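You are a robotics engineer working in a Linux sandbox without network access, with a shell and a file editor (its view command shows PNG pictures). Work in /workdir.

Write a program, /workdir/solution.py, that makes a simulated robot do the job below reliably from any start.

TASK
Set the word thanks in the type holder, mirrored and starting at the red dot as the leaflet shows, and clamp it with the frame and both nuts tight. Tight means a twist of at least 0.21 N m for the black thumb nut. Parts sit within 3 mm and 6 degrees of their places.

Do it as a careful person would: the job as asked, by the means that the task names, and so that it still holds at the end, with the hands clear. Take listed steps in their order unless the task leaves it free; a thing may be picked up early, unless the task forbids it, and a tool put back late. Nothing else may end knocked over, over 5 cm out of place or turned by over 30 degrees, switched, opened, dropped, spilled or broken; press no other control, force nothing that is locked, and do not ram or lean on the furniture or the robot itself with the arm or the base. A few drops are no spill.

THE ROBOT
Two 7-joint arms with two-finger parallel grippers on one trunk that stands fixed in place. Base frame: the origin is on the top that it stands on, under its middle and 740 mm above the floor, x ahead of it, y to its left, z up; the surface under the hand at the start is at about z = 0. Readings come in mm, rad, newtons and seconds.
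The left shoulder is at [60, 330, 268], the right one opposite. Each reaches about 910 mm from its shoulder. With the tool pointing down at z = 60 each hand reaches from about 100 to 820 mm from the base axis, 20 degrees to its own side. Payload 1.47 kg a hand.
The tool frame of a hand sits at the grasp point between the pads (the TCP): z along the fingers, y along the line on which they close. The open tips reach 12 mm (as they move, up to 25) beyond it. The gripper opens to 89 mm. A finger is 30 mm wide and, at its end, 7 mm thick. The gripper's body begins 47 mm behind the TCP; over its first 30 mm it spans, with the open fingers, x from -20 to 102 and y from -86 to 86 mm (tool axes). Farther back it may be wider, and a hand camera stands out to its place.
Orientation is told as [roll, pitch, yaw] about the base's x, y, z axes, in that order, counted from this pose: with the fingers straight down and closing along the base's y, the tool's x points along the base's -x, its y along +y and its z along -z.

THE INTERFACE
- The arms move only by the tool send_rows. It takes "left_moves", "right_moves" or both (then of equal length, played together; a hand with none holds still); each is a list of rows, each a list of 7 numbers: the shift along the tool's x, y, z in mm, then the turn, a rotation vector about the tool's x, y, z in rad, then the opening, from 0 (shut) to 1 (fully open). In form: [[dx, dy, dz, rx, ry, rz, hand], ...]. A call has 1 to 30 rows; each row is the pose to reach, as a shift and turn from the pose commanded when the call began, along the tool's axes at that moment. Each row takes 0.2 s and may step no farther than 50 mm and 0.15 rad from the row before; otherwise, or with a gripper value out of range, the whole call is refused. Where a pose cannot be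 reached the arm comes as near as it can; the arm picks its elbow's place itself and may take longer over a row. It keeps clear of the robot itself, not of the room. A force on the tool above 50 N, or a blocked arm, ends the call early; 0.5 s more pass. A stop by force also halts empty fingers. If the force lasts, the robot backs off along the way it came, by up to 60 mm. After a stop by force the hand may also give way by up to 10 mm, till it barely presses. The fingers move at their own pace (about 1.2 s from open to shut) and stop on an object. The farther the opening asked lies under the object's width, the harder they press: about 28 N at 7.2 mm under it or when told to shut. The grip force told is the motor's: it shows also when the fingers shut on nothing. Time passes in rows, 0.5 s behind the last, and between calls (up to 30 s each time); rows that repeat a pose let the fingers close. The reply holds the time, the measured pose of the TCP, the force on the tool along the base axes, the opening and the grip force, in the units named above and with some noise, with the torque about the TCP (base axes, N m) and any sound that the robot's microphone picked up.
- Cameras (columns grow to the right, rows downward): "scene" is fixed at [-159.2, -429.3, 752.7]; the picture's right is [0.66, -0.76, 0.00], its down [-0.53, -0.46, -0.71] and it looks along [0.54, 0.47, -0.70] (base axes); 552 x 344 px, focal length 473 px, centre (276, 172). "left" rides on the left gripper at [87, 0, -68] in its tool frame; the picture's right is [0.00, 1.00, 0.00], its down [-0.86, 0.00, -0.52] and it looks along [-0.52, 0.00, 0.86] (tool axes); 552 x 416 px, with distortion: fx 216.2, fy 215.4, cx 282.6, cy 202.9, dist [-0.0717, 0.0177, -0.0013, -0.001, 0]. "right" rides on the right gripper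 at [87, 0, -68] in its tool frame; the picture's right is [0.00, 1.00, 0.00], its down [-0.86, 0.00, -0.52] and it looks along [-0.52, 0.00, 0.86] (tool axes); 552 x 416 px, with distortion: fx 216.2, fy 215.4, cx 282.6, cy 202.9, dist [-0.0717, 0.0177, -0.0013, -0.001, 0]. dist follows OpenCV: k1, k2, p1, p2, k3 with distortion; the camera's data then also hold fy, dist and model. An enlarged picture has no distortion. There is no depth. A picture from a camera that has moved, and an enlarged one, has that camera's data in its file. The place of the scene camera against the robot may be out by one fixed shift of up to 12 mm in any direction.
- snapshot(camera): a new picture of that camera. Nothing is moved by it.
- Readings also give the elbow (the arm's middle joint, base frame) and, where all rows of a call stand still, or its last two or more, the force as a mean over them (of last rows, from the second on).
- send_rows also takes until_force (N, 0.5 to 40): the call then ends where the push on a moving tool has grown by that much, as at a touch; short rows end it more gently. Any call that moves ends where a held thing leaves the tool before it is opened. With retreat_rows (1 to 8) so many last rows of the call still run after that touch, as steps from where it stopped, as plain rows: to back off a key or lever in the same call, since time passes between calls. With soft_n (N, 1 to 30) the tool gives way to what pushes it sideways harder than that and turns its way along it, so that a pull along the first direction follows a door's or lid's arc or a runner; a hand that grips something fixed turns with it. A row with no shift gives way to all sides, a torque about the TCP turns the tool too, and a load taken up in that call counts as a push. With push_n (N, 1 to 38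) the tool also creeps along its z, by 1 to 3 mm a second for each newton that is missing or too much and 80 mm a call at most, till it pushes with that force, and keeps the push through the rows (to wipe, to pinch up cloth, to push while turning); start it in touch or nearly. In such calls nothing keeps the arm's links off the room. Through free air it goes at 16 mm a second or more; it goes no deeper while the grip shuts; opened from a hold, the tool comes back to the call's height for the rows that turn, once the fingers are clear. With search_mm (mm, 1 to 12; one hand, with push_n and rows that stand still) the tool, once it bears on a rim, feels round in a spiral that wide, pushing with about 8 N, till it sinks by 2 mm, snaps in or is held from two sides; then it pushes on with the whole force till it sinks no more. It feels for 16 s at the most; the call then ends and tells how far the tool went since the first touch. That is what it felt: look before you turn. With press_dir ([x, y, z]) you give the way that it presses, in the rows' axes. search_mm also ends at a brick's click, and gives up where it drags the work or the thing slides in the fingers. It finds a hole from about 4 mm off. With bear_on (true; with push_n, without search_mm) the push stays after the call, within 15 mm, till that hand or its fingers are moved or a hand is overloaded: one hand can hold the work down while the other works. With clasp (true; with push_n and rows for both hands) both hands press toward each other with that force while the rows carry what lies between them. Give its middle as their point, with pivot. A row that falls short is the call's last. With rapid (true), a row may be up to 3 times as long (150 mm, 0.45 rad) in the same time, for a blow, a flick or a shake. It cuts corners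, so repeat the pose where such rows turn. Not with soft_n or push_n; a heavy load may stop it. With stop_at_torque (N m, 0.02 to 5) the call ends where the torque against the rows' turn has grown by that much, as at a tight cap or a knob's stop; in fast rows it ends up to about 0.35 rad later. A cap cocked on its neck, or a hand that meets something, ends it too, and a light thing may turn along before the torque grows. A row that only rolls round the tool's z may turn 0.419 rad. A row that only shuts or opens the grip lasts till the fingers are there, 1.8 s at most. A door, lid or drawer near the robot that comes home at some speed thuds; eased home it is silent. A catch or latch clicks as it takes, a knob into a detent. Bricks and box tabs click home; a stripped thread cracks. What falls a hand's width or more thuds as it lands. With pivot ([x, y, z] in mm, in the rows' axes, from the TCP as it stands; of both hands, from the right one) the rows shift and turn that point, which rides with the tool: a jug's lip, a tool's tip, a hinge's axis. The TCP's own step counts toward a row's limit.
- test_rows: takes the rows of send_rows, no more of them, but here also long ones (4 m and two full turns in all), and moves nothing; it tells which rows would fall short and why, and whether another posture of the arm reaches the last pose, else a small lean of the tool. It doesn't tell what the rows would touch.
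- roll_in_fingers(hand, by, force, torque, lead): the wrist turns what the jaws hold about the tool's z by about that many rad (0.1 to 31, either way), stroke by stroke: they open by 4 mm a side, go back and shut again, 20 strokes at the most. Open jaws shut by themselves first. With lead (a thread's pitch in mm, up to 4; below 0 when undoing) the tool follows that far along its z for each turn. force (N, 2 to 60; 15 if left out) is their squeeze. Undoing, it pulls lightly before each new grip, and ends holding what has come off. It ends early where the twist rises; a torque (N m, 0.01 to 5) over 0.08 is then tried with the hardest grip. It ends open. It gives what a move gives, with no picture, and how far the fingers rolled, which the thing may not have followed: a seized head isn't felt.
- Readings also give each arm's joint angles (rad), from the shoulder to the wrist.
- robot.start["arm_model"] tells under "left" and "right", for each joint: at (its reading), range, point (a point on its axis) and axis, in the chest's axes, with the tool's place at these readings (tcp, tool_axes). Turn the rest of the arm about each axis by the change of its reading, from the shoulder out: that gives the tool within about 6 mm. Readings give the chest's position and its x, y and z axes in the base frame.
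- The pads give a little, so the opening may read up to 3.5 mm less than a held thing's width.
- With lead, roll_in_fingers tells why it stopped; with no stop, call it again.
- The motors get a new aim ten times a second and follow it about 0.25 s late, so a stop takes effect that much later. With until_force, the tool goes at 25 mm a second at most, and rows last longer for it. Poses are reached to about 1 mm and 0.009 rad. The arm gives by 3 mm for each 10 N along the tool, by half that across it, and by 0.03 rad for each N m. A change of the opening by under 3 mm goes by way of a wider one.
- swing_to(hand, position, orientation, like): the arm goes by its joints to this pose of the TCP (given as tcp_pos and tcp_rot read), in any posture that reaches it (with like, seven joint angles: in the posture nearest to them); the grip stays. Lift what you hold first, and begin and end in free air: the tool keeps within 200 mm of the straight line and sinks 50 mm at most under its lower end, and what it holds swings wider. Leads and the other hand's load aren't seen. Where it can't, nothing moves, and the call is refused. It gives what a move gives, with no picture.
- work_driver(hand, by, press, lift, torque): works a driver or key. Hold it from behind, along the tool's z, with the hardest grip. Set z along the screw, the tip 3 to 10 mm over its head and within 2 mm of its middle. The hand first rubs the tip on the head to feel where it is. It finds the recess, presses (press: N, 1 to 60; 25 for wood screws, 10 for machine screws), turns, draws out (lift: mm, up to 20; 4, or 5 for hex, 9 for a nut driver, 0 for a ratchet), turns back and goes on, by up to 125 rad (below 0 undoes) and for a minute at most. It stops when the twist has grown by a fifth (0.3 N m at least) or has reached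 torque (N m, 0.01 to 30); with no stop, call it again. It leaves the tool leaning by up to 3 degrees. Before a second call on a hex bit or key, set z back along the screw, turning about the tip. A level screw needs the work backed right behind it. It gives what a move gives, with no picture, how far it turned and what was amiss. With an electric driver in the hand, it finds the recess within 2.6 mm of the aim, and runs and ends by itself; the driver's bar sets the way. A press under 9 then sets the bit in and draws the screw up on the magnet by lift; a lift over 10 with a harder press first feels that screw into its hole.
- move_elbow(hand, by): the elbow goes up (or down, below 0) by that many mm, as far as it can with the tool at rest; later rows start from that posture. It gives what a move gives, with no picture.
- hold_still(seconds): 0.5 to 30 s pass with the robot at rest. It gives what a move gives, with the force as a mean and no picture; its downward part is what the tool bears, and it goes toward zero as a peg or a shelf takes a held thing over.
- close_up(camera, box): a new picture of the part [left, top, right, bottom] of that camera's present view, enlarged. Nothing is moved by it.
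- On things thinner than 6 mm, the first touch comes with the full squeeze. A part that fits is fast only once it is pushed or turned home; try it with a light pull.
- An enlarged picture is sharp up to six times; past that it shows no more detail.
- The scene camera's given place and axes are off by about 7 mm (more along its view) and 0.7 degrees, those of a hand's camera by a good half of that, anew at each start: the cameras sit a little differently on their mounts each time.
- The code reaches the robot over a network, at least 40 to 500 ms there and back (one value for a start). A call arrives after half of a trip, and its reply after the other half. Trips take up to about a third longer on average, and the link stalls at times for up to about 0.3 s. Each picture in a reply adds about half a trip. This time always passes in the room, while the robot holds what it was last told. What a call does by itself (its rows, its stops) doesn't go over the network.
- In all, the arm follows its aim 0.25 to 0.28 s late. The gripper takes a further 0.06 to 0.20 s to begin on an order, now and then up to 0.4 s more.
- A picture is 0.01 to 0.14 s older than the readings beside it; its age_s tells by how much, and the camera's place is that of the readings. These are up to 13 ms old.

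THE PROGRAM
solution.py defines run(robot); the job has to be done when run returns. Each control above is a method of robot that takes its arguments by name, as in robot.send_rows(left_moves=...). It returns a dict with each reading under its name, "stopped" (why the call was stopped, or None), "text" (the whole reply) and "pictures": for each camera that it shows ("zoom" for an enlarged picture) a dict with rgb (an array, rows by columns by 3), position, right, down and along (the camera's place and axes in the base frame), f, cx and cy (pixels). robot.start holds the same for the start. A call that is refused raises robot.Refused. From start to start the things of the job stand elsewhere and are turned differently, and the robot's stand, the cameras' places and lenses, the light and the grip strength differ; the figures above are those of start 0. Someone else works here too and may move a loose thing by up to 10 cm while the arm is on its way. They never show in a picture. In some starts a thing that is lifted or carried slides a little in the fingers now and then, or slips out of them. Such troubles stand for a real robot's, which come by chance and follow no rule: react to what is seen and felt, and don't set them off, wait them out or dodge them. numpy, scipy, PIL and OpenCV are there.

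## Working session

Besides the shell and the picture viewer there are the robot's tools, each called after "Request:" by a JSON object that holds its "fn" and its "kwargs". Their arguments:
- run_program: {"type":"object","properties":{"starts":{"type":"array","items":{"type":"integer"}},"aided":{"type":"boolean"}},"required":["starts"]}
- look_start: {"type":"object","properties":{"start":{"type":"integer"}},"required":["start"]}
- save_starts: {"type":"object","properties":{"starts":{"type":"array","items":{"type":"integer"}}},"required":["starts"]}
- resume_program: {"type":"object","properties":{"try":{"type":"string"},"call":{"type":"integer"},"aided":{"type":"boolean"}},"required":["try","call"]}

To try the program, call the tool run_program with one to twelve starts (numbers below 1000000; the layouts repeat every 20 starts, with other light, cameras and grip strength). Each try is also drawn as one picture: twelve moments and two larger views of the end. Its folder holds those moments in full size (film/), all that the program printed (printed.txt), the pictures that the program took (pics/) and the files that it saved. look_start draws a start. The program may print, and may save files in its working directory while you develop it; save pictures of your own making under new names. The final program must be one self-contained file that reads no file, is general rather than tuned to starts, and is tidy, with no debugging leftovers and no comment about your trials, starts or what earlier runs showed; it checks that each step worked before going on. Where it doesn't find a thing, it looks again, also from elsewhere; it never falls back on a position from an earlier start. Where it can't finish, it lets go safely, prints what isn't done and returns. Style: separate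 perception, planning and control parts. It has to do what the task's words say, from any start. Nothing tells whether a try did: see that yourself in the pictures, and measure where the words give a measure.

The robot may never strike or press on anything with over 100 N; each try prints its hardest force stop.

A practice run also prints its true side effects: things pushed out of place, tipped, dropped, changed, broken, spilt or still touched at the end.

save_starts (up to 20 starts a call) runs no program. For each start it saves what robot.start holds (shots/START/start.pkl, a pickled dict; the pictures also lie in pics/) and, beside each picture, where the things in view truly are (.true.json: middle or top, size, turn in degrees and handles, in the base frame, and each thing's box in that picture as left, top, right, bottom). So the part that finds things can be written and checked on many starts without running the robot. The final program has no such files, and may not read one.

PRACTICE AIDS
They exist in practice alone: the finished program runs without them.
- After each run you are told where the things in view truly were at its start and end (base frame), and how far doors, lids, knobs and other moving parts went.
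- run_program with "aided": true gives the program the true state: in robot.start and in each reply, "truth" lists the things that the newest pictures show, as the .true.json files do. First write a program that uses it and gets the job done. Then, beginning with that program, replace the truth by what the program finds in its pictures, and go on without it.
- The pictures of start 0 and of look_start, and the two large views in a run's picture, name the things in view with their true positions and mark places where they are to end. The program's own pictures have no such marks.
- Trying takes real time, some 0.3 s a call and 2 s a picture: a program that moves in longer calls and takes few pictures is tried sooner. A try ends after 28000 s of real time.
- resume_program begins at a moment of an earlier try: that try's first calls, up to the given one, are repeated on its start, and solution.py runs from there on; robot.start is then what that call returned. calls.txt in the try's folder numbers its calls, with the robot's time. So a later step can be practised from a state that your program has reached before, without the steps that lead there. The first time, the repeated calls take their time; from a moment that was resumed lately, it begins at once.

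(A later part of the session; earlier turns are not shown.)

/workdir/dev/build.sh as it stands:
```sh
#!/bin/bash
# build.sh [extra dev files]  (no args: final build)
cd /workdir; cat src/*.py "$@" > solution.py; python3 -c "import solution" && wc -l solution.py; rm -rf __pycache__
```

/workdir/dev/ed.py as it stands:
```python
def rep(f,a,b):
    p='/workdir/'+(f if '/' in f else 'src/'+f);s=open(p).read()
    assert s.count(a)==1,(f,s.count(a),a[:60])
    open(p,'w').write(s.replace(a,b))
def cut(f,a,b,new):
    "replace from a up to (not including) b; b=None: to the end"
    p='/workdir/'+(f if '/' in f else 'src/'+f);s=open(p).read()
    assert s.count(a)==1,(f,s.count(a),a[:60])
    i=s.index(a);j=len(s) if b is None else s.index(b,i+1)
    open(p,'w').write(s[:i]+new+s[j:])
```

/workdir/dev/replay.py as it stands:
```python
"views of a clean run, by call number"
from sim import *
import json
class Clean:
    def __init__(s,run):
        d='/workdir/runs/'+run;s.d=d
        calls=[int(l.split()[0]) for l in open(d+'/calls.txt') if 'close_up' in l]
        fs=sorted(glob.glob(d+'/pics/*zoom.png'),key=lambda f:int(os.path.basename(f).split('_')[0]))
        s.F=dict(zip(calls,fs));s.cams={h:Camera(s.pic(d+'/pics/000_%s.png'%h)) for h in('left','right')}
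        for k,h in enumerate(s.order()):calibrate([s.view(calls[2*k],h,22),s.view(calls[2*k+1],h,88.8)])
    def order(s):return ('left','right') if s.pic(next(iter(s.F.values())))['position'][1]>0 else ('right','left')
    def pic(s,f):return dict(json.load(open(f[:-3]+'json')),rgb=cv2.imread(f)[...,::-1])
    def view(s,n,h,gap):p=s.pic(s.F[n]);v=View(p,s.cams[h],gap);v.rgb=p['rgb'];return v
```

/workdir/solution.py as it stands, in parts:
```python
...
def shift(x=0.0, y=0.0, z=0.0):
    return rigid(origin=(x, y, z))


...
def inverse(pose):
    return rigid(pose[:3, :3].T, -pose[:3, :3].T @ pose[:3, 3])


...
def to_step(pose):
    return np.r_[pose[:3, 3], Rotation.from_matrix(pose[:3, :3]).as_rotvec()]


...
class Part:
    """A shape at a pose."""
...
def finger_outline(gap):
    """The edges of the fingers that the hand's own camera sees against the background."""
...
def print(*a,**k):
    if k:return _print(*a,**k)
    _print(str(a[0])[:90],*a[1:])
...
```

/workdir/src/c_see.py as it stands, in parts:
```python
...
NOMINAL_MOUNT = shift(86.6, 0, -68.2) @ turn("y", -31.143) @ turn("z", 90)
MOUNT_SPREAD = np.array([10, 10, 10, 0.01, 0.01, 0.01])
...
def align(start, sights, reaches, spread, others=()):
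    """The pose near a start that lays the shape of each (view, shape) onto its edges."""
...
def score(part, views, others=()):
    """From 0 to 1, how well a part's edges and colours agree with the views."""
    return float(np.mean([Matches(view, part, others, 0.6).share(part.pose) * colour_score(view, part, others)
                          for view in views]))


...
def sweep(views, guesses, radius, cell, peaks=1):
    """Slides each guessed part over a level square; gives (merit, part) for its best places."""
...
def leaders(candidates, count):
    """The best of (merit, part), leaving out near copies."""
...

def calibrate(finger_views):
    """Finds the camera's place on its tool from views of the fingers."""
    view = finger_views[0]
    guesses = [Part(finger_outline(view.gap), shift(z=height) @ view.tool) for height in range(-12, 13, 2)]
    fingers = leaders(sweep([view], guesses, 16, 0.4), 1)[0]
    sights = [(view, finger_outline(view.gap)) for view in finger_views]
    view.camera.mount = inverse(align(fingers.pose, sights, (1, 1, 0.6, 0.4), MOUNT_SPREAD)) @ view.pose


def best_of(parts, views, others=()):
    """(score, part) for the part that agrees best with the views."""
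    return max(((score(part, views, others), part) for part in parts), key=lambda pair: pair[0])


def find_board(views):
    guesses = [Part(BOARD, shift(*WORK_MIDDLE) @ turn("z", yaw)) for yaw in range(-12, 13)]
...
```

```bash
cd /workdir/dev; python3 - <<'E'
exec(open('/workdir/dev/ed.py').read())
cut('c_see.py','def calibrate(finger_views):','def best_of(','''def calibrate(finger_views):
    """Finds the camera's place on its tool from views of the fingers, allowing for noise in their gap's reading."""
    def attempt(gap_errors):
        sights = [(view, finger_outline(view.gap + error)) for view, error in zip(finger_views, gap_errors)]
        pose = align(fingers.pose, sights, (1, 1, 0.6, 0.4), MOUNT_SPREAD)
        return sum(score(Part(shape, pose), [view]) for view, shape in sights) - 0.1 * np.abs(gap_errors).sum(), pose

    first = finger_views[0]
    guesses = [Part(finger_outline(first.gap), shift(z=height) @ first.tool) for height in range(-12, 13, 2)]
    fingers = leaders(sweep([first], guesses, 16, 0.4), 1)[0]
    attempts = map(attempt, itertools.product((0, -0.4, 0.4, -0.8, 0.8), repeat=len(finger_views)))
    first.camera.mount = inverse(max(attempts, key=itemgetter(0))[1]) @ first.pose


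''')
E
python3 - <<'E'
from replay import *
C=Clean('057_start170');print(to_step(inverse(NOMINAL_MOUNT)@C.cams['left'].mount))
E
cd ..; dev/build.sh; awk 'length>120{print FILENAME": "FNR}' solution.py; grep -n -i -E "start [0-9]|layout|trial|debug|truth|pickle|open\(|KeyboardInterrupt" solution.py; cp -r src bak/src_059; cp solution.py bak/solution_059.py
```

```text
[ 1.16 -0.16  3.16 -0.    0.    0.  ]
2225 solution.py
```

Request:
{"fn": "run_program", "kwargs": {"starts": [182,183,186,187,189,190,192,194,195,196,198,199]}}

```text
start 182: the program ran to its end; ended at 1122 s after 603 calls; force stops 0; side effects: none; picture: runs/059_start182/film.png
truly, at the start (base frame, mm): type holder middle [345.0, -24.0, 30.0], turned -95.0 degrees; letter t type middle [409.0, 141.0, 25.0], turned -63.0 degrees; letter h type middle [256.0, -187.0, 25.0], turned 69.0 degrees; letter a type middle [260.0, 213.0, 25.0], turned -149.0 degrees; letter n type middle [233.0, -286.0, 25.0], turned 36.0 degrees; letter k type middle [392.0, 263.0, 25.0], turned 35.0 degrees; letter s type middle [353.0, 327.0, 17.0], turned 153.0 degrees; blue clamp frame middle [455.0, -10.0, 21.0], turned -90.0 degrees; black thumb nut middle [432.0, -195.0, 15.0], turned -155.0 degrees; black thumb nut middle [397.0, -320.0, 11.0], turned -2.0 degrees; leaflet middle [635.0, -10.0, 133.0], turned -90.0 degrees; type project board middle [370.0, -10.0, 9.0], turned -90.0 degrees
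truly, at the end (base frame, mm): type holder middle [345.0, -24.0, 30.0], turned -95.0 degrees; letter t type middle [340.0, -77.0, 37.0], turned -95.0 degrees; letter h type middle [342.0, -56.0, 37.0], turned 85.0 degrees; letter a type middle [344.0, -32.0, 37.0], turned -95.0 degrees; letter n type middle [346.0, -11.0, 37.0], turned 85.0 degrees; letter k type middle [348.0, 9.0, 37.0], turned -95.0 degrees; letter s type middle [349.0, 28.0, 37.0], turned -95.0 degrees; blue clamp frame middle [345.0, -24.0, 34.0], turned -95.0 degrees; black thumb nut middle [336.0, -124.0, 44.0], turned -161.0 degrees; black thumb nut middle [353.0, 75.0, 44.0], turned -100.0 degrees
Setback: the frame has slipped out of the fingers.
Setback: the frame has slipped out of the fingers.
Setback: the nut has slipped out of the fingers.
Setback: the nut has slipped out of the fingers.
The word is set and clamped.

start 183: the program ran to its end; ended at 1455 s after 755 calls; force stops 0; side effects: none; picture: runs/059_start183/film.png
truly, at the start (base frame, mm): type holder middle [230.0, -10.0, 30.0], turned -90.0 degrees; letter t type middle [281.0, 154.0, 25.0], turned -48.0 degrees; letter h type middle [254.0, -197.0, 25.0], turned -131.0 degrees; letter a type middle [136.0, 112.0, 25.0], turned -57.0 degrees; letter n type middle [206.0, -339.0, 11.0], turned -76.0 degrees; letter k type middle [287.0, 261.0, 25.0], turned 37.0 degrees; letter s type middle [193.0, 227.0, 25.0], turned -22.0 degrees; blue clamp frame middle [355.0, -10.0, 21.0], turned -90.0 degrees; black thumb nut middle [300.0, -195.0, 15.0], turned 90.0 degrees; black thumb nut middle [280.0, -387.0, 7.0], turned -124.0 degrees; leaflet middle [538.0, -53.0, 133.0], turned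 -89.0 degrees; type project board middle [270.0, -10.0, 9.0], turned -90.0 degrees
truly, at the end (base frame, mm): type holder middle [229.0, -11.0, 30.0], turned -90.0 degrees; letter t type middle [229.0, -64.0, 37.0], turned -90.0 degrees; letter h type middle [229.0, -43.0, 37.0], turned 90.0 degrees; letter a type middle [229.0, -19.0, 37.0], turned -90.0 degrees; letter n type middle [229.0, 2.0, 37.0], turned 90.0 degrees; letter k type middle [229.0, 23.0, 37.0], turned -90.0 degrees; letter s type middle [229.0, 41.0, 37.0], turned 90.0 degrees; blue clamp frame middle [229.0, -11.0, 34.0], turned -90.0 degrees; black thumb nut middle [229.0, 89.0, 44.0], turned 85.0 degrees; black thumb nut middle [229.0, -111.0, 44.0], turned -95.0 degrees
Setback: the letter N has slipped out of the fingers.
Setback: the letter N is no longer where it was.
Setback: the letter N has slipped out of the fingers.
Setback: the letter K has slipped out of the fingers.
Setback: the frame has slipped out of the fingers.
The word is set and clamped.

start 186: the program ran to its end; ended at 1201 s after 592 calls; force stops 0; side effects: none; picture: runs/059_start186/film.png
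truly, at the start (base frame, mm): type holder middle [244.0, 63.0, 30.0], turned 105.0 degrees; letter t type middle [345.0, 127.0, 25.0], turned -102.0 degrees; letter h type middle [144.0, -124.0, 12.0], turned -9.0 degrees; letter a type middle [189.0, 241.0, 25.0], turned 134.0 degrees; letter n type middle [273.0, -252.0, 25.0], turned 76.0 degrees; letter k type middle [375.0, 299.0, 25.0], turned 38.0 degrees; letter s type middle [308.0, 311.0, 25.0], turned -174.0 degrees; blue clamp frame middle [405.0, 40.0, 21.0], turned -90.0 degrees; black thumb nut middle [350.0, -58.0, 15.0], turned 90.0 degrees; black thumb nut middle [338.0, -179.0, 15.0], turned 148.0 degrees; leaflet middle [585.0, 40.0, 133.0], turned -90.0 degrees; type project board middle [320.0, 40.0, 9.0], turned -90.0 degrees
truly, at the end (base frame, mm): type holder middle [244.0, 63.0, 30.0], turned 105.0 degrees; letter t type middle [230.0, 114.0, 37.0], turned 105.0 degrees; letter h type middle [236.0, 94.0, 37.0], turned -75.0 degrees; letter a type middle [242.0, 72.0, 37.0], turned 105.0 degrees; letter n type middle [247.0, 50.0, 37.0], turned 105.0 degrees; letter k type middle [253.0, 31.0, 37.0], turned 105.0 degrees; letter s type middle [257.0, 13.0, 37.0], turned 105.0 degrees; blue clamp frame middle [243.0, 64.0, 34.0], turned -75.0 degrees; black thumb nut middle [270.0, -33.0, 44.0], turned 97.0 degrees; black thumb nut middle [218.0, 160.0, 44.0], turned 131.0 degrees
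Setback: the nut is no longer where it was.
The word is set and clamped.

start 187: the program ran to its end; ended at 1142 s after 555 calls; force stops 0; side effects: none; picture: runs/059_start187/film.png
truly, at the start (base frame, mm): type holder middle [327.0, -30.0, 30.0], turned -91.0 degrees; letter t type middle [370.0, 173.0, 25.0], turned 94.0 degrees; letter h type middle [267.0, -185.0, 25.0], turned -13.0 degrees; letter a type middle [250.0, 57.0, 25.0], turned -79.0 degrees; letter n type middle [231.0, -245.0, 25.0], turned 54.0 degrees; letter k type middle [373.0, 248.0, 25.0], turned -179.0 degrees; letter s type middle [195.0, 249.0, 8.0], turned -44.0 degrees; blue clamp frame middle [452.0, -32.0, 21.0], turned -91.0 degrees; black thumb nut middle [389.0, -111.0, 15.0], turned -175.0 degrees; black thumb nut middle [367.0, -273.0, 15.0], turned -14.0 degrees; type project board middle [367.0, -31.0, 9.0], turned -91.0 degrees; leaflet middle [635.0, -10.0, 133.0], turned -90.0 degrees
truly, at the end (base frame, mm): type holder middle [327.0, -32.0, 30.0], turned -91.0 degrees; letter t type middle [327.0, -84.0, 37.0], turned -91.0 degrees; letter h type middle [327.0, -64.0, 37.0], turned -91.0 degrees; letter a type middle [327.0, -40.0, 37.0], turned -91.0 degrees; letter n type middle [328.0, -18.0, 37.0], turned -91.0 degrees; letter k type middle [328.0, 2.0, 37.0], turned -91.0 degrees; letter s type middle [328.0, 20.0, 37.0], turned 89.0 degrees; blue clamp frame middle [327.0, -32.0, 34.0], turned -91.0 degrees; black thumb nut middle [326.0, -132.0, 44.0], turned 173.0 degrees; black thumb nut middle [328.0, 68.0, 44.0], turned -6.0 degrees
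Setback: no hand can reach the letter S where it is.
The word is set and clamped.

start 189: the program ran to its end; ended at 1234 s after 669 calls; force stops 0; side effects: none; picture: runs/059_start189/film.png
truly, at the start (base frame, mm): type holder middle [211.0, -2.0, 27.0], turned -93.0 degrees; letter t type middle [399.0, 126.0, 25.0], turned -73.0 degrees; letter h type middle [363.0, -256.0, 25.0], turned 162.0 degrees; letter a type middle [323.0, 202.0, 25.0], turned -104.0 degrees; letter n type middle [288.0, -289.0, 25.0], turned 170.0 degrees; letter k type middle [388.0, 262.0, 25.0], turned 31.0 degrees; letter s type middle [310.0, 287.0, 25.0], turned -74.0 degrees; blue clamp frame middle [455.0, -10.0, 21.0], turned -90.0 degrees; black thumb nut middle [381.0, -145.0, 15.0], turned -105.0 degrees; black thumb nut middle [422.0, -302.0, 15.0], turned -75.0 degrees; leaflet middle [635.0, 23.0, 133.0], turned -89.0 degrees; type project board middle [370.0, -10.0, 9.0], turned -90.0 degrees
truly, at the end (base frame, mm): type holder middle [207.0, -4.0, 27.0], turned -91.0 degrees; letter t type middle [204.0, -57.0, 34.0], turned -91.0 degrees; letter h type middle [205.0, -36.0, 34.0], turned -91.0 degrees; letter a type middle [205.0, -13.0, 34.0], turned -91.0 degrees; letter n type middle [206.0, 9.0, 34.0], turned -91.0 degrees; letter k type middle [206.0, 29.0, 34.0], turned -91.0 degrees; letter s type middle [207.0, 48.0, 34.0], turned -91.0 degrees; blue clamp frame middle [206.0, -5.0, 31.0], turned -92.0 degrees; black thumb nut middle [203.0, -104.0, 40.0], turned -66.0 degrees; black thumb nut middle [207.0, 96.0, 41.0], turned 53.0 degrees
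Setback: the letter K has slipped out of the fingers.
Setback: the letter K has slipped out of the fingers.
Setback: the letter K has slipped out of the fingers.
The word is set and clamped.

start 190: the program ran to its end; ended at 968 s after 542 calls; force stops 0; side effects: none; picture: runs/059_start190/film.png
truly, at the start (base frame, mm): type holder middle [280.0, 90.0, 30.0], turned -90.0 degrees; letter t type middle [316.0, 335.0, 25.0], turned -166.0 degrees; letter h type middle [205.0, -86.0, 25.0], turned 92.0 degrees; letter a type middle [248.0, 315.0, 25.0], turned 98.0 degrees; letter n type middle [248.0, -178.0, 25.0], turned -4.0 degrees; letter k type middle [386.0, 443.0, 17.0], turned -111.0 degrees; letter s type middle [212.0, 372.0, 25.0], turned -32.0 degrees; blue clamp frame middle [405.0, 90.0, 21.0], turned -90.0 degrees; black thumb nut middle [350.0, -35.0, 15.0], turned -70.0 degrees; black thumb nut middle [373.0, -195.0, 15.0], turned 10.0 degrees; leaflet middle [584.0, 17.0, 133.0], turned -88.0 degrees; type project board middle [320.0, 90.0, 9.0], turned -90.0 degrees
truly, at the end (base frame, mm): type holder middle [280.0, 85.0, 30.0], turned -90.0 degrees; letter t type middle [280.0, 33.0, 37.0], turned -90.0 degrees; letter h type middle [280.0, 54.0, 37.0], turned -90.0 degrees; letter a type middle [279.0, 77.0, 37.0], turned -90.0 degrees; letter n type middle [280.0, 99.0, 37.0], turned 90.0 degrees; letter k type middle [281.0, 119.0, 37.0], turned -90.0 degrees; letter s type middle [281.0, 137.0, 37.0], turned -90.0 degrees; blue clamp frame middle [280.0, 84.0, 34.0], turned -91.0 degrees; black thumb nut middle [279.0, -15.0, 44.0], turned -96.0 degrees; black thumb nut middle [281.0, 185.0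, 44.0], turned 54.0 degrees
The word is set and clamped.

start 192: the program ran to its end; ended at 1096 s after 545 calls; force stops 0; side effects: none; picture: runs/059_start192/film.png
truly, at the start (base frame, mm): type holder middle [215.0, 25.0, 28.0], turned -96.0 degrees; letter t type middle [372.0, 137.0, 25.0], turned -109.0 degrees; letter h type middle [331.0, -177.0, 25.0], turned -77.0 degrees; letter a type middle [261.0, 208.0, 25.0], turned -103.0 degrees; letter n type middle [218.0, -243.0, 22.0], turned 116.0 degrees; letter k type middle [395.0, 350.0, 17.0], turned 155.0 degrees; letter s type middle [275.0, 322.0, 17.0], turned -103.0 degrees; blue clamp frame middle [458.0, -17.0, 21.0], turned -89.0 degrees; black thumb nut middle [439.0, -190.0, 15.0], turned 14.0 degrees; black thumb nut middle [378.0, -278.0, 15.0], turned 105.0 degrees; type project board middle [373.0, -18.0, 9.0], turned -89.0 degrees; leaflet middle [635.0, -10.0, 133.0], turned -90.0 degrees
truly, at the end (base frame, mm): type holder middle [211.0, 23.0, 27.0], turned -95.0 degrees; letter t type middle [205.0, -30.0, 34.0], turned -95.0 degrees; letter h type middle [207.0, -9.0, 34.0], turned 85.0 degrees; letter a type middle [209.0, 14.0, 34.0], turned -95.0 degrees; letter n type middle [211.0, 36.0, 35.0], turned 85.0 degrees; letter k type middle [213.0, 56.0, 35.0], turned -95.0 degrees; letter s type middle [215.0, 74.0, 35.0], turned 84.0 degrees; blue clamp frame middle [211.0, 22.0, 32.0], turned -96.0 degrees; black thumb nut middle [200.0, -77.0, 40.0], turned 78.0 degrees; black thumb nut middle [219.0, 123.0, 43.0], turned -134.0 degrees
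The word is set and clamped.

start 194: the program ran to its end; ended at 1276 s after 720 calls; force stops 0; side effects: none; picture: runs/059_start194/film.png
truly, at the start (base frame, mm): type holder middle [220.0, -108.0, 29.0], turned -57.0 degrees; letter t type middle [395.0, 107.0, 25.0], turned 84.0 degrees; letter h type middle [272.0, -259.0, 25.0], turned 6.0 degrees; letter a type middle [187.0, 132.0, 11.0], turned 163.0 degrees; letter n type middle [277.0, -310.0, 25.0], turned 171.0 degrees; letter k type middle [424.0, 145.0, 25.0], turned -94.0 degrees; letter s type middle [201.0, 195.0, 8.0], turned -34.0 degrees; blue clamp frame middle [455.0, -110.0, 21.0], turned -90.0 degrees; black thumb nut middle [383.0, -216.0, 15.0], turned -133.0 degrees; black thumb nut middle [358.0, -280.0, 15.0], turned 50.0 degrees; leaflet middle [630.0, -47.0, 133.0], turned -89.0 degrees; type project board middle [370.0, -110.0, 9.0], turned -90.0 degrees
truly, at the end (base frame, mm): type holder middle [217.0, -108.0, 29.0], turned -58.0 degrees; letter t type middle [243.0, -153.0, 39.0], turned -58.0 degrees; letter h type middle [232.0, -135.0, 38.0], turned 122.0 degrees; letter a type middle [220.0, -115.0, 37.0], turned -59.0 degrees; letter n type middle [209.0, -97.0, 36.0], turned -58.0 degrees; letter k type middle [198.0, -79.0, 35.0], turned -58.0 degrees; letter s type middle [189.0, -64.0, 34.0], turned 122.0 degrees; blue clamp frame middle [217.0, -108.0, 34.0], turned -58.0 degrees; black thumb nut middle [268.0, -193.0, 48.0], turned -153.0 degrees; black thumb nut middle [163.0, -23.0, 39.0], turned 86.0 degrees
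Setback: the letter N does not sit in its place.
Setback: the nut is no longer where it was.
The word is set and clamped.

start 195: the program ran to its end; ended at 1080 s after 567 calls; force stops 0; side effects: none; picture: runs/059_start195/film.png
truly, at the start (base frame, mm): type holder middle [280.0, 40.0, 30.0], turned -90.0 degrees; letter t type middle [341.0, 167.0, 25.0], turned 50.0 degrees; letter h type middle [320.0, -125.0, 25.0], turned 30.0 degrees; letter a type middle [218.0, 233.0, 25.0], turned 28.0 degrees; letter n type middle [324.0, -335.0, 17.0], turned -125.0 degrees; letter k type middle [377.0, 290.0, 25.0], turned -63.0 degrees; letter s type middle [195.0, 306.0, 25.0], turned 92.0 degrees; blue clamp frame middle [405.0, 40.0, 21.0], turned -90.0 degrees; black thumb nut middle [378.0, -165.0, 15.0], turned 163.0 degrees; black thumb nut middle [373.0, -270.0, 11.0], turned 50.0 degrees; leaflet middle [584.0, 78.0, 133.0], turned -89.0 degrees; type project board middle [320.0, 40.0, 9.0], turned -90.0 degrees
truly, at the end (base frame, mm): type holder middle [280.0, 40.0, 30.0], turned -90.0 degrees; letter t type middle [280.0, -12.0, 37.0], turned -90.0 degrees; letter h type middle [280.0, 9.0, 37.0], turned 90.0 degrees; letter a type middle [280.0, 32.0, 37.0], turned -90.0 degrees; letter n type middle [280.0, 54.0, 37.0], turned -90.0 degrees; letter k type middle [280.0, 74.0, 37.0], turned -90.0 degrees; letter s type middle [280.0, 92.0, 37.0], turned -90.0 degrees; blue clamp frame middle [280.0, 41.0, 34.0], turned -90.0 degrees; black thumb nut middle [280.0, -60.0, 44.0], turned 174.0 degrees; black thumb nut middle [281.0, 140.0, 44.0], turned -124.0 degrees
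The word is set and clamped.

start 196: the program ran to its end; ended at 1154 s after 541 calls; force stops 0; side effects: none; picture: runs/059_start196/film.png
truly, at the start (base frame, mm): type holder middle [306.0, -122.0, 30.0], turned -57.0 degrees; letter t type middle [400.0, 43.0, 25.0], turned 119.0 degrees; letter h type middle [295.0, -275.0, 25.0], turned 140.0 degrees; letter a type middle [267.0, 26.0, 25.0], turned 63.0 degrees; letter n type middle [239.0, -361.0, 25.0], turned 24.0 degrees; letter k type middle [376.0, 139.0, 25.0], turned 167.0 degrees; letter s type middle [338.0, 124.0, 25.0], turned 16.0 degrees; blue clamp frame middle [455.0, -110.0, 21.0], turned -90.0 degrees; black thumb nut middle [430.0, -267.0, 15.0], turned -139.0 degrees; black thumb nut middle [428.0, -420.0, 11.0], turned 32.0 degrees; type project board middle [370.0, -110.0, 9.0], turned -90.0 degrees; leaflet middle [635.0, -110.0, 133.0], turned -90.0 degrees
truly, at the end (base frame, mm): type holder middle [306.0, -124.0, 29.0], turned -57.0 degrees; letter t type middle [335.0, -168.0, 37.0], turned -57.0 degrees; letter h type middle [324.0, -150.0, 37.0], turned -57.0 degrees; letter a type middle [311.0, -131.0, 37.0], turned -57.0 degrees; letter n type middle [300.0, -112.0, 37.0], turned 123.0 degrees; letter k type middle [289.0, -95.0, 37.0], turned -57.0 degrees; letter s type middle [278.0, -80.0, 37.0], turned -57.0 degrees; blue clamp frame middle [307.0, -124.0, 34.0], turned -57.0 degrees; black thumb nut middle [360.0, -208.0, 44.0], turned -154.0 degrees; black thumb nut middle [252.0, -40.0, 44.0], turned -152.0 degrees
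The word is set and clamped.

start 198: the program ran to its end; ended at 1352 s after 708 calls; force stops 0; side effects: none; picture: runs/059_start198/film.png
truly, at the start (base frame, mm): type holder middle [220.0, -23.0, 30.0], turned 87.0 degrees; letter t type middle [290.0, 184.0, 25.0], turned -172.0 degrees; letter h type middle [177.0, -216.0, 25.0], turned 45.0 degrees; letter a type middle [183.0, 211.0, 25.0], turned -169.0 degrees; letter n type middle [227.0, -340.0, 17.0], turned 164.0 degrees; letter k type middle [288.0, 283.0, 25.0], turned 83.0 degrees; letter s type middle [97.0, 234.0, 8.0], turned -162.0 degrees; blue clamp frame middle [355.0, -10.0, 21.0], turned -90.0 degrees; black thumb nut middle [297.0, -154.0, 15.0], turned 147.0 degrees; black thumb nut middle [313.0, -244.0, 15.0], turned 108.0 degrees; leaflet middle [538.0, -62.0, 133.0], turned -89.0 degrees; type project board middle [270.0, -10.0, 9.0], turned -90.0 degrees
truly, at the end (base frame, mm): type holder middle [218.0, -22.0, 30.0], turned 87.0 degrees; letter t type middle [221.0, 31.0, 37.0], turned 87.0 degrees; letter h type middle [220.0, 10.0, 37.0], turned -93.0 degrees; letter a type middle [218.0, -14.0, 37.0], turned 87.0 degrees; letter n type middle [217.0, -35.0, 37.0], turned -93.0 degrees; letter k type middle [217.0, -56.0, 37.0], turned 87.0 degrees; letter s type middle [215.0, -74.0, 37.0], turned -93.0 degrees; blue clamp frame middle [218.0, -21.0, 34.0], turned -93.0 degrees; black thumb nut middle [223.0, 78.0, 44.0], turned 172.0 degrees; black thumb nut middle [213.0, -122.0, 44.0], turned 51.0 degrees
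Setback: no hand can reach the letter N where it is.
Setback: the letter S has slipped out of the fingers.
The word is set and clamped.

start 199: the program ran to its end; ended at 1529 s after 864 calls; force stops 0; side effects: none; picture: runs/059_start199/film.png
truly, at the start (base frame, mm): type holder middle [182.0, 84.0, 30.0], turned 50.0 degrees; letter t type middle [324.0, 294.0, 25.0], turned 125.0 degrees; letter h type middle [106.0, -69.0, 21.0], turned 117.0 degrees; letter a type middle [137.0, 229.0, 25.0], turned -58.0 degrees; letter n type middle [116.0, -154.0, 23.0], turned -100.0 degrees; letter k type middle [272.0, 363.0, 25.0], turned 102.0 degrees; letter s type middle [172.0, 349.0, 25.0], turned -171.0 degrees; blue clamp frame middle [355.0, 90.0, 21.0], turned -90.0 degrees; black thumb nut middle [265.0, -104.0, 15.0], turned 86.0 degrees; black thumb nut middle [241.0, -201.0, 15.0], turned 167.0 degrees; leaflet middle [542.0, 100.0, 133.0], turned -90.0 degrees; type project board middle [270.0, 90.0, 9.0], turned -90.0 degrees
truly, at the end (base frame, mm): type holder middle [183.0, 86.0, 29.0], turned 49.0 degrees; letter t type middle [217.0, 126.0, 37.0], turned 49.0 degrees; letter h type middle [203.0, 110.0, 37.0], turned 49.0 degrees; letter a type middle [188.0, 93.0, 37.0], turned 49.0 degrees; letter n type middle [174.0, 76.0, 37.0], turned -131.0 degrees; letter k type middle [161.0, 61.0, 37.0], turned 49.0 degrees; letter s type middle [149.0, 47.0, 37.0], turned -131.0 degrees; blue clamp frame middle [183.0, 87.0, 34.0], turned 49.0 degrees; black thumb nut middle [118.0, 10.0, 44.0], turned 73.0 degrees; black thumb nut middle [248.0, 162.0, 44.0], turned 168.0 degrees
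Setback: the letter K is no longer where it was.
Setback: no free way for the right hand.
The word is set and clamped.
```

```bash
cd /workdir && cmp solution.py bak/solution_059.py && echo same; wc -l solution.py; ls runs | tail -14; ls runs/059_start199
```

```text
same
2225 solution.py
058_start170
058_start178
059_start182
059_start183
059_start186
059_start187
059_start189
059_start190
059_start192
059_start194
059_start195
059_start196
059_start198
059_start199
calls.txt
film
film.png
pics
printed.txt
solution.py
```

View /workdir/runs/059_start199/film.png

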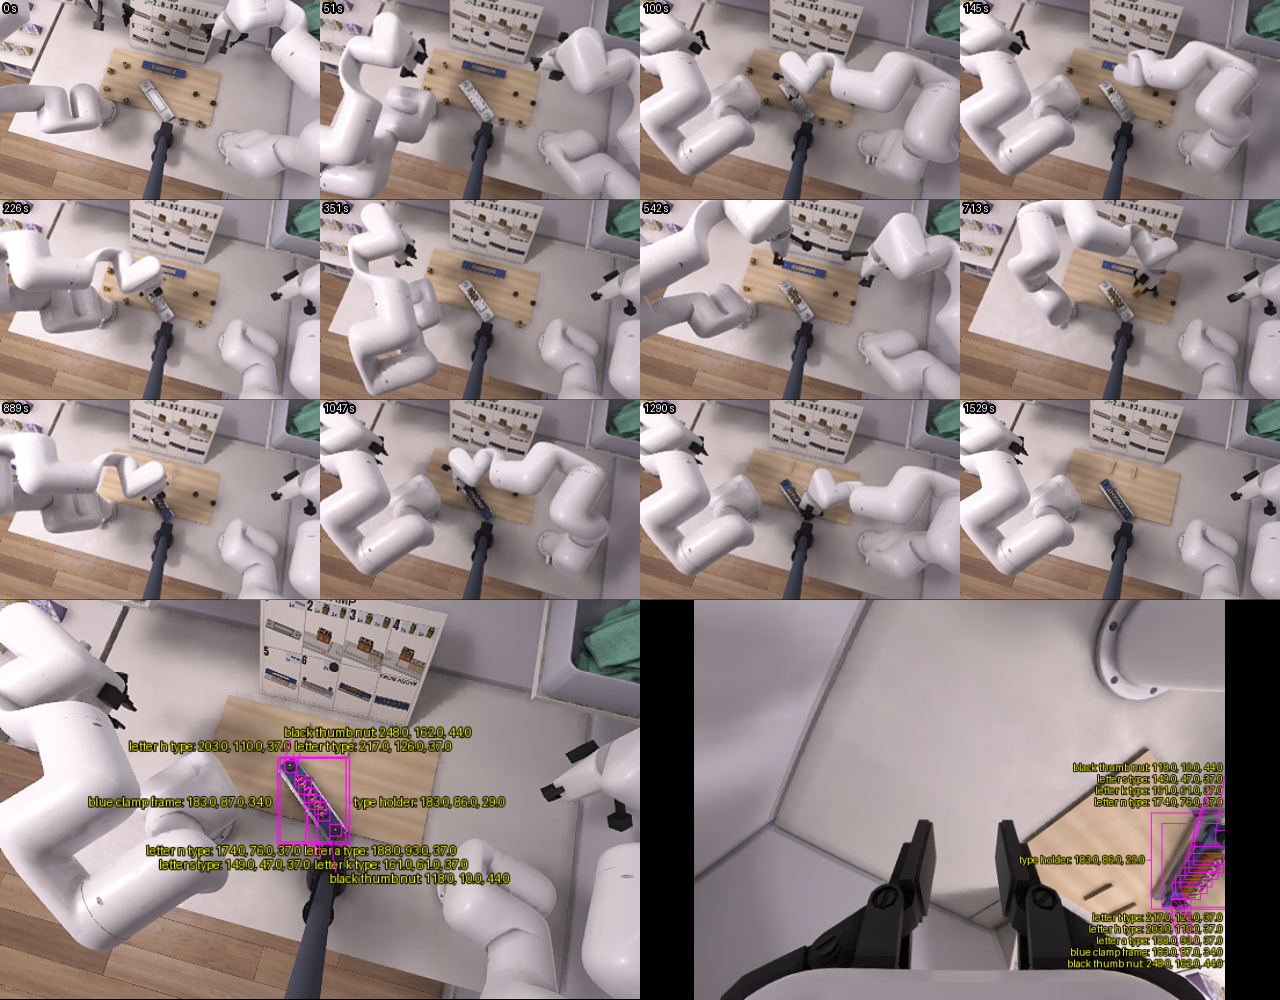

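```bash
cd /workdir && for d in runs/059_start*; do cmp -s $d/solution.py solution.py && s=same || s=DIFF; echo "$d $s: $(tail -n 2 $d/printed.txt | tr '\n' '|')"; done
```

```text
runs/059_start182 same: Setback: the nut has slipped out of the fingers.|The word is set and clamped.|
runs/059_start183 same: Setback: the frame has slipped out of the fingers.|The word is set and clamped.|
runs/059_start186 same: Setback: the nut is no longer where it was.|The word is set and clamped.|
runs/059_start187 same: Setback: no hand can reach the letter S where it is.|The word is set and clamped.|
runs/059_start189 same: Setback: the letter K has slipped out of the fingers.|The word is set and clamped.|
runs/059_start190 same: The word is set and clamped.|
runs/059_start192 same: The word is set and clamped.|
runs/059_start194 same: Setback: the nut is no longer where it was.|The word is set and clamped.|
runs/059_start195 same: The word is set and clamped.|
runs/059_start196 same: The word is set and clamped.|
runs/059_start198 same: Setback: the letter S has slipped out of the fingers.|The word is set and clamped.|
runs/059_start199 same: Setback: no free way for the right hand.|The word is set and clamped.|
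```

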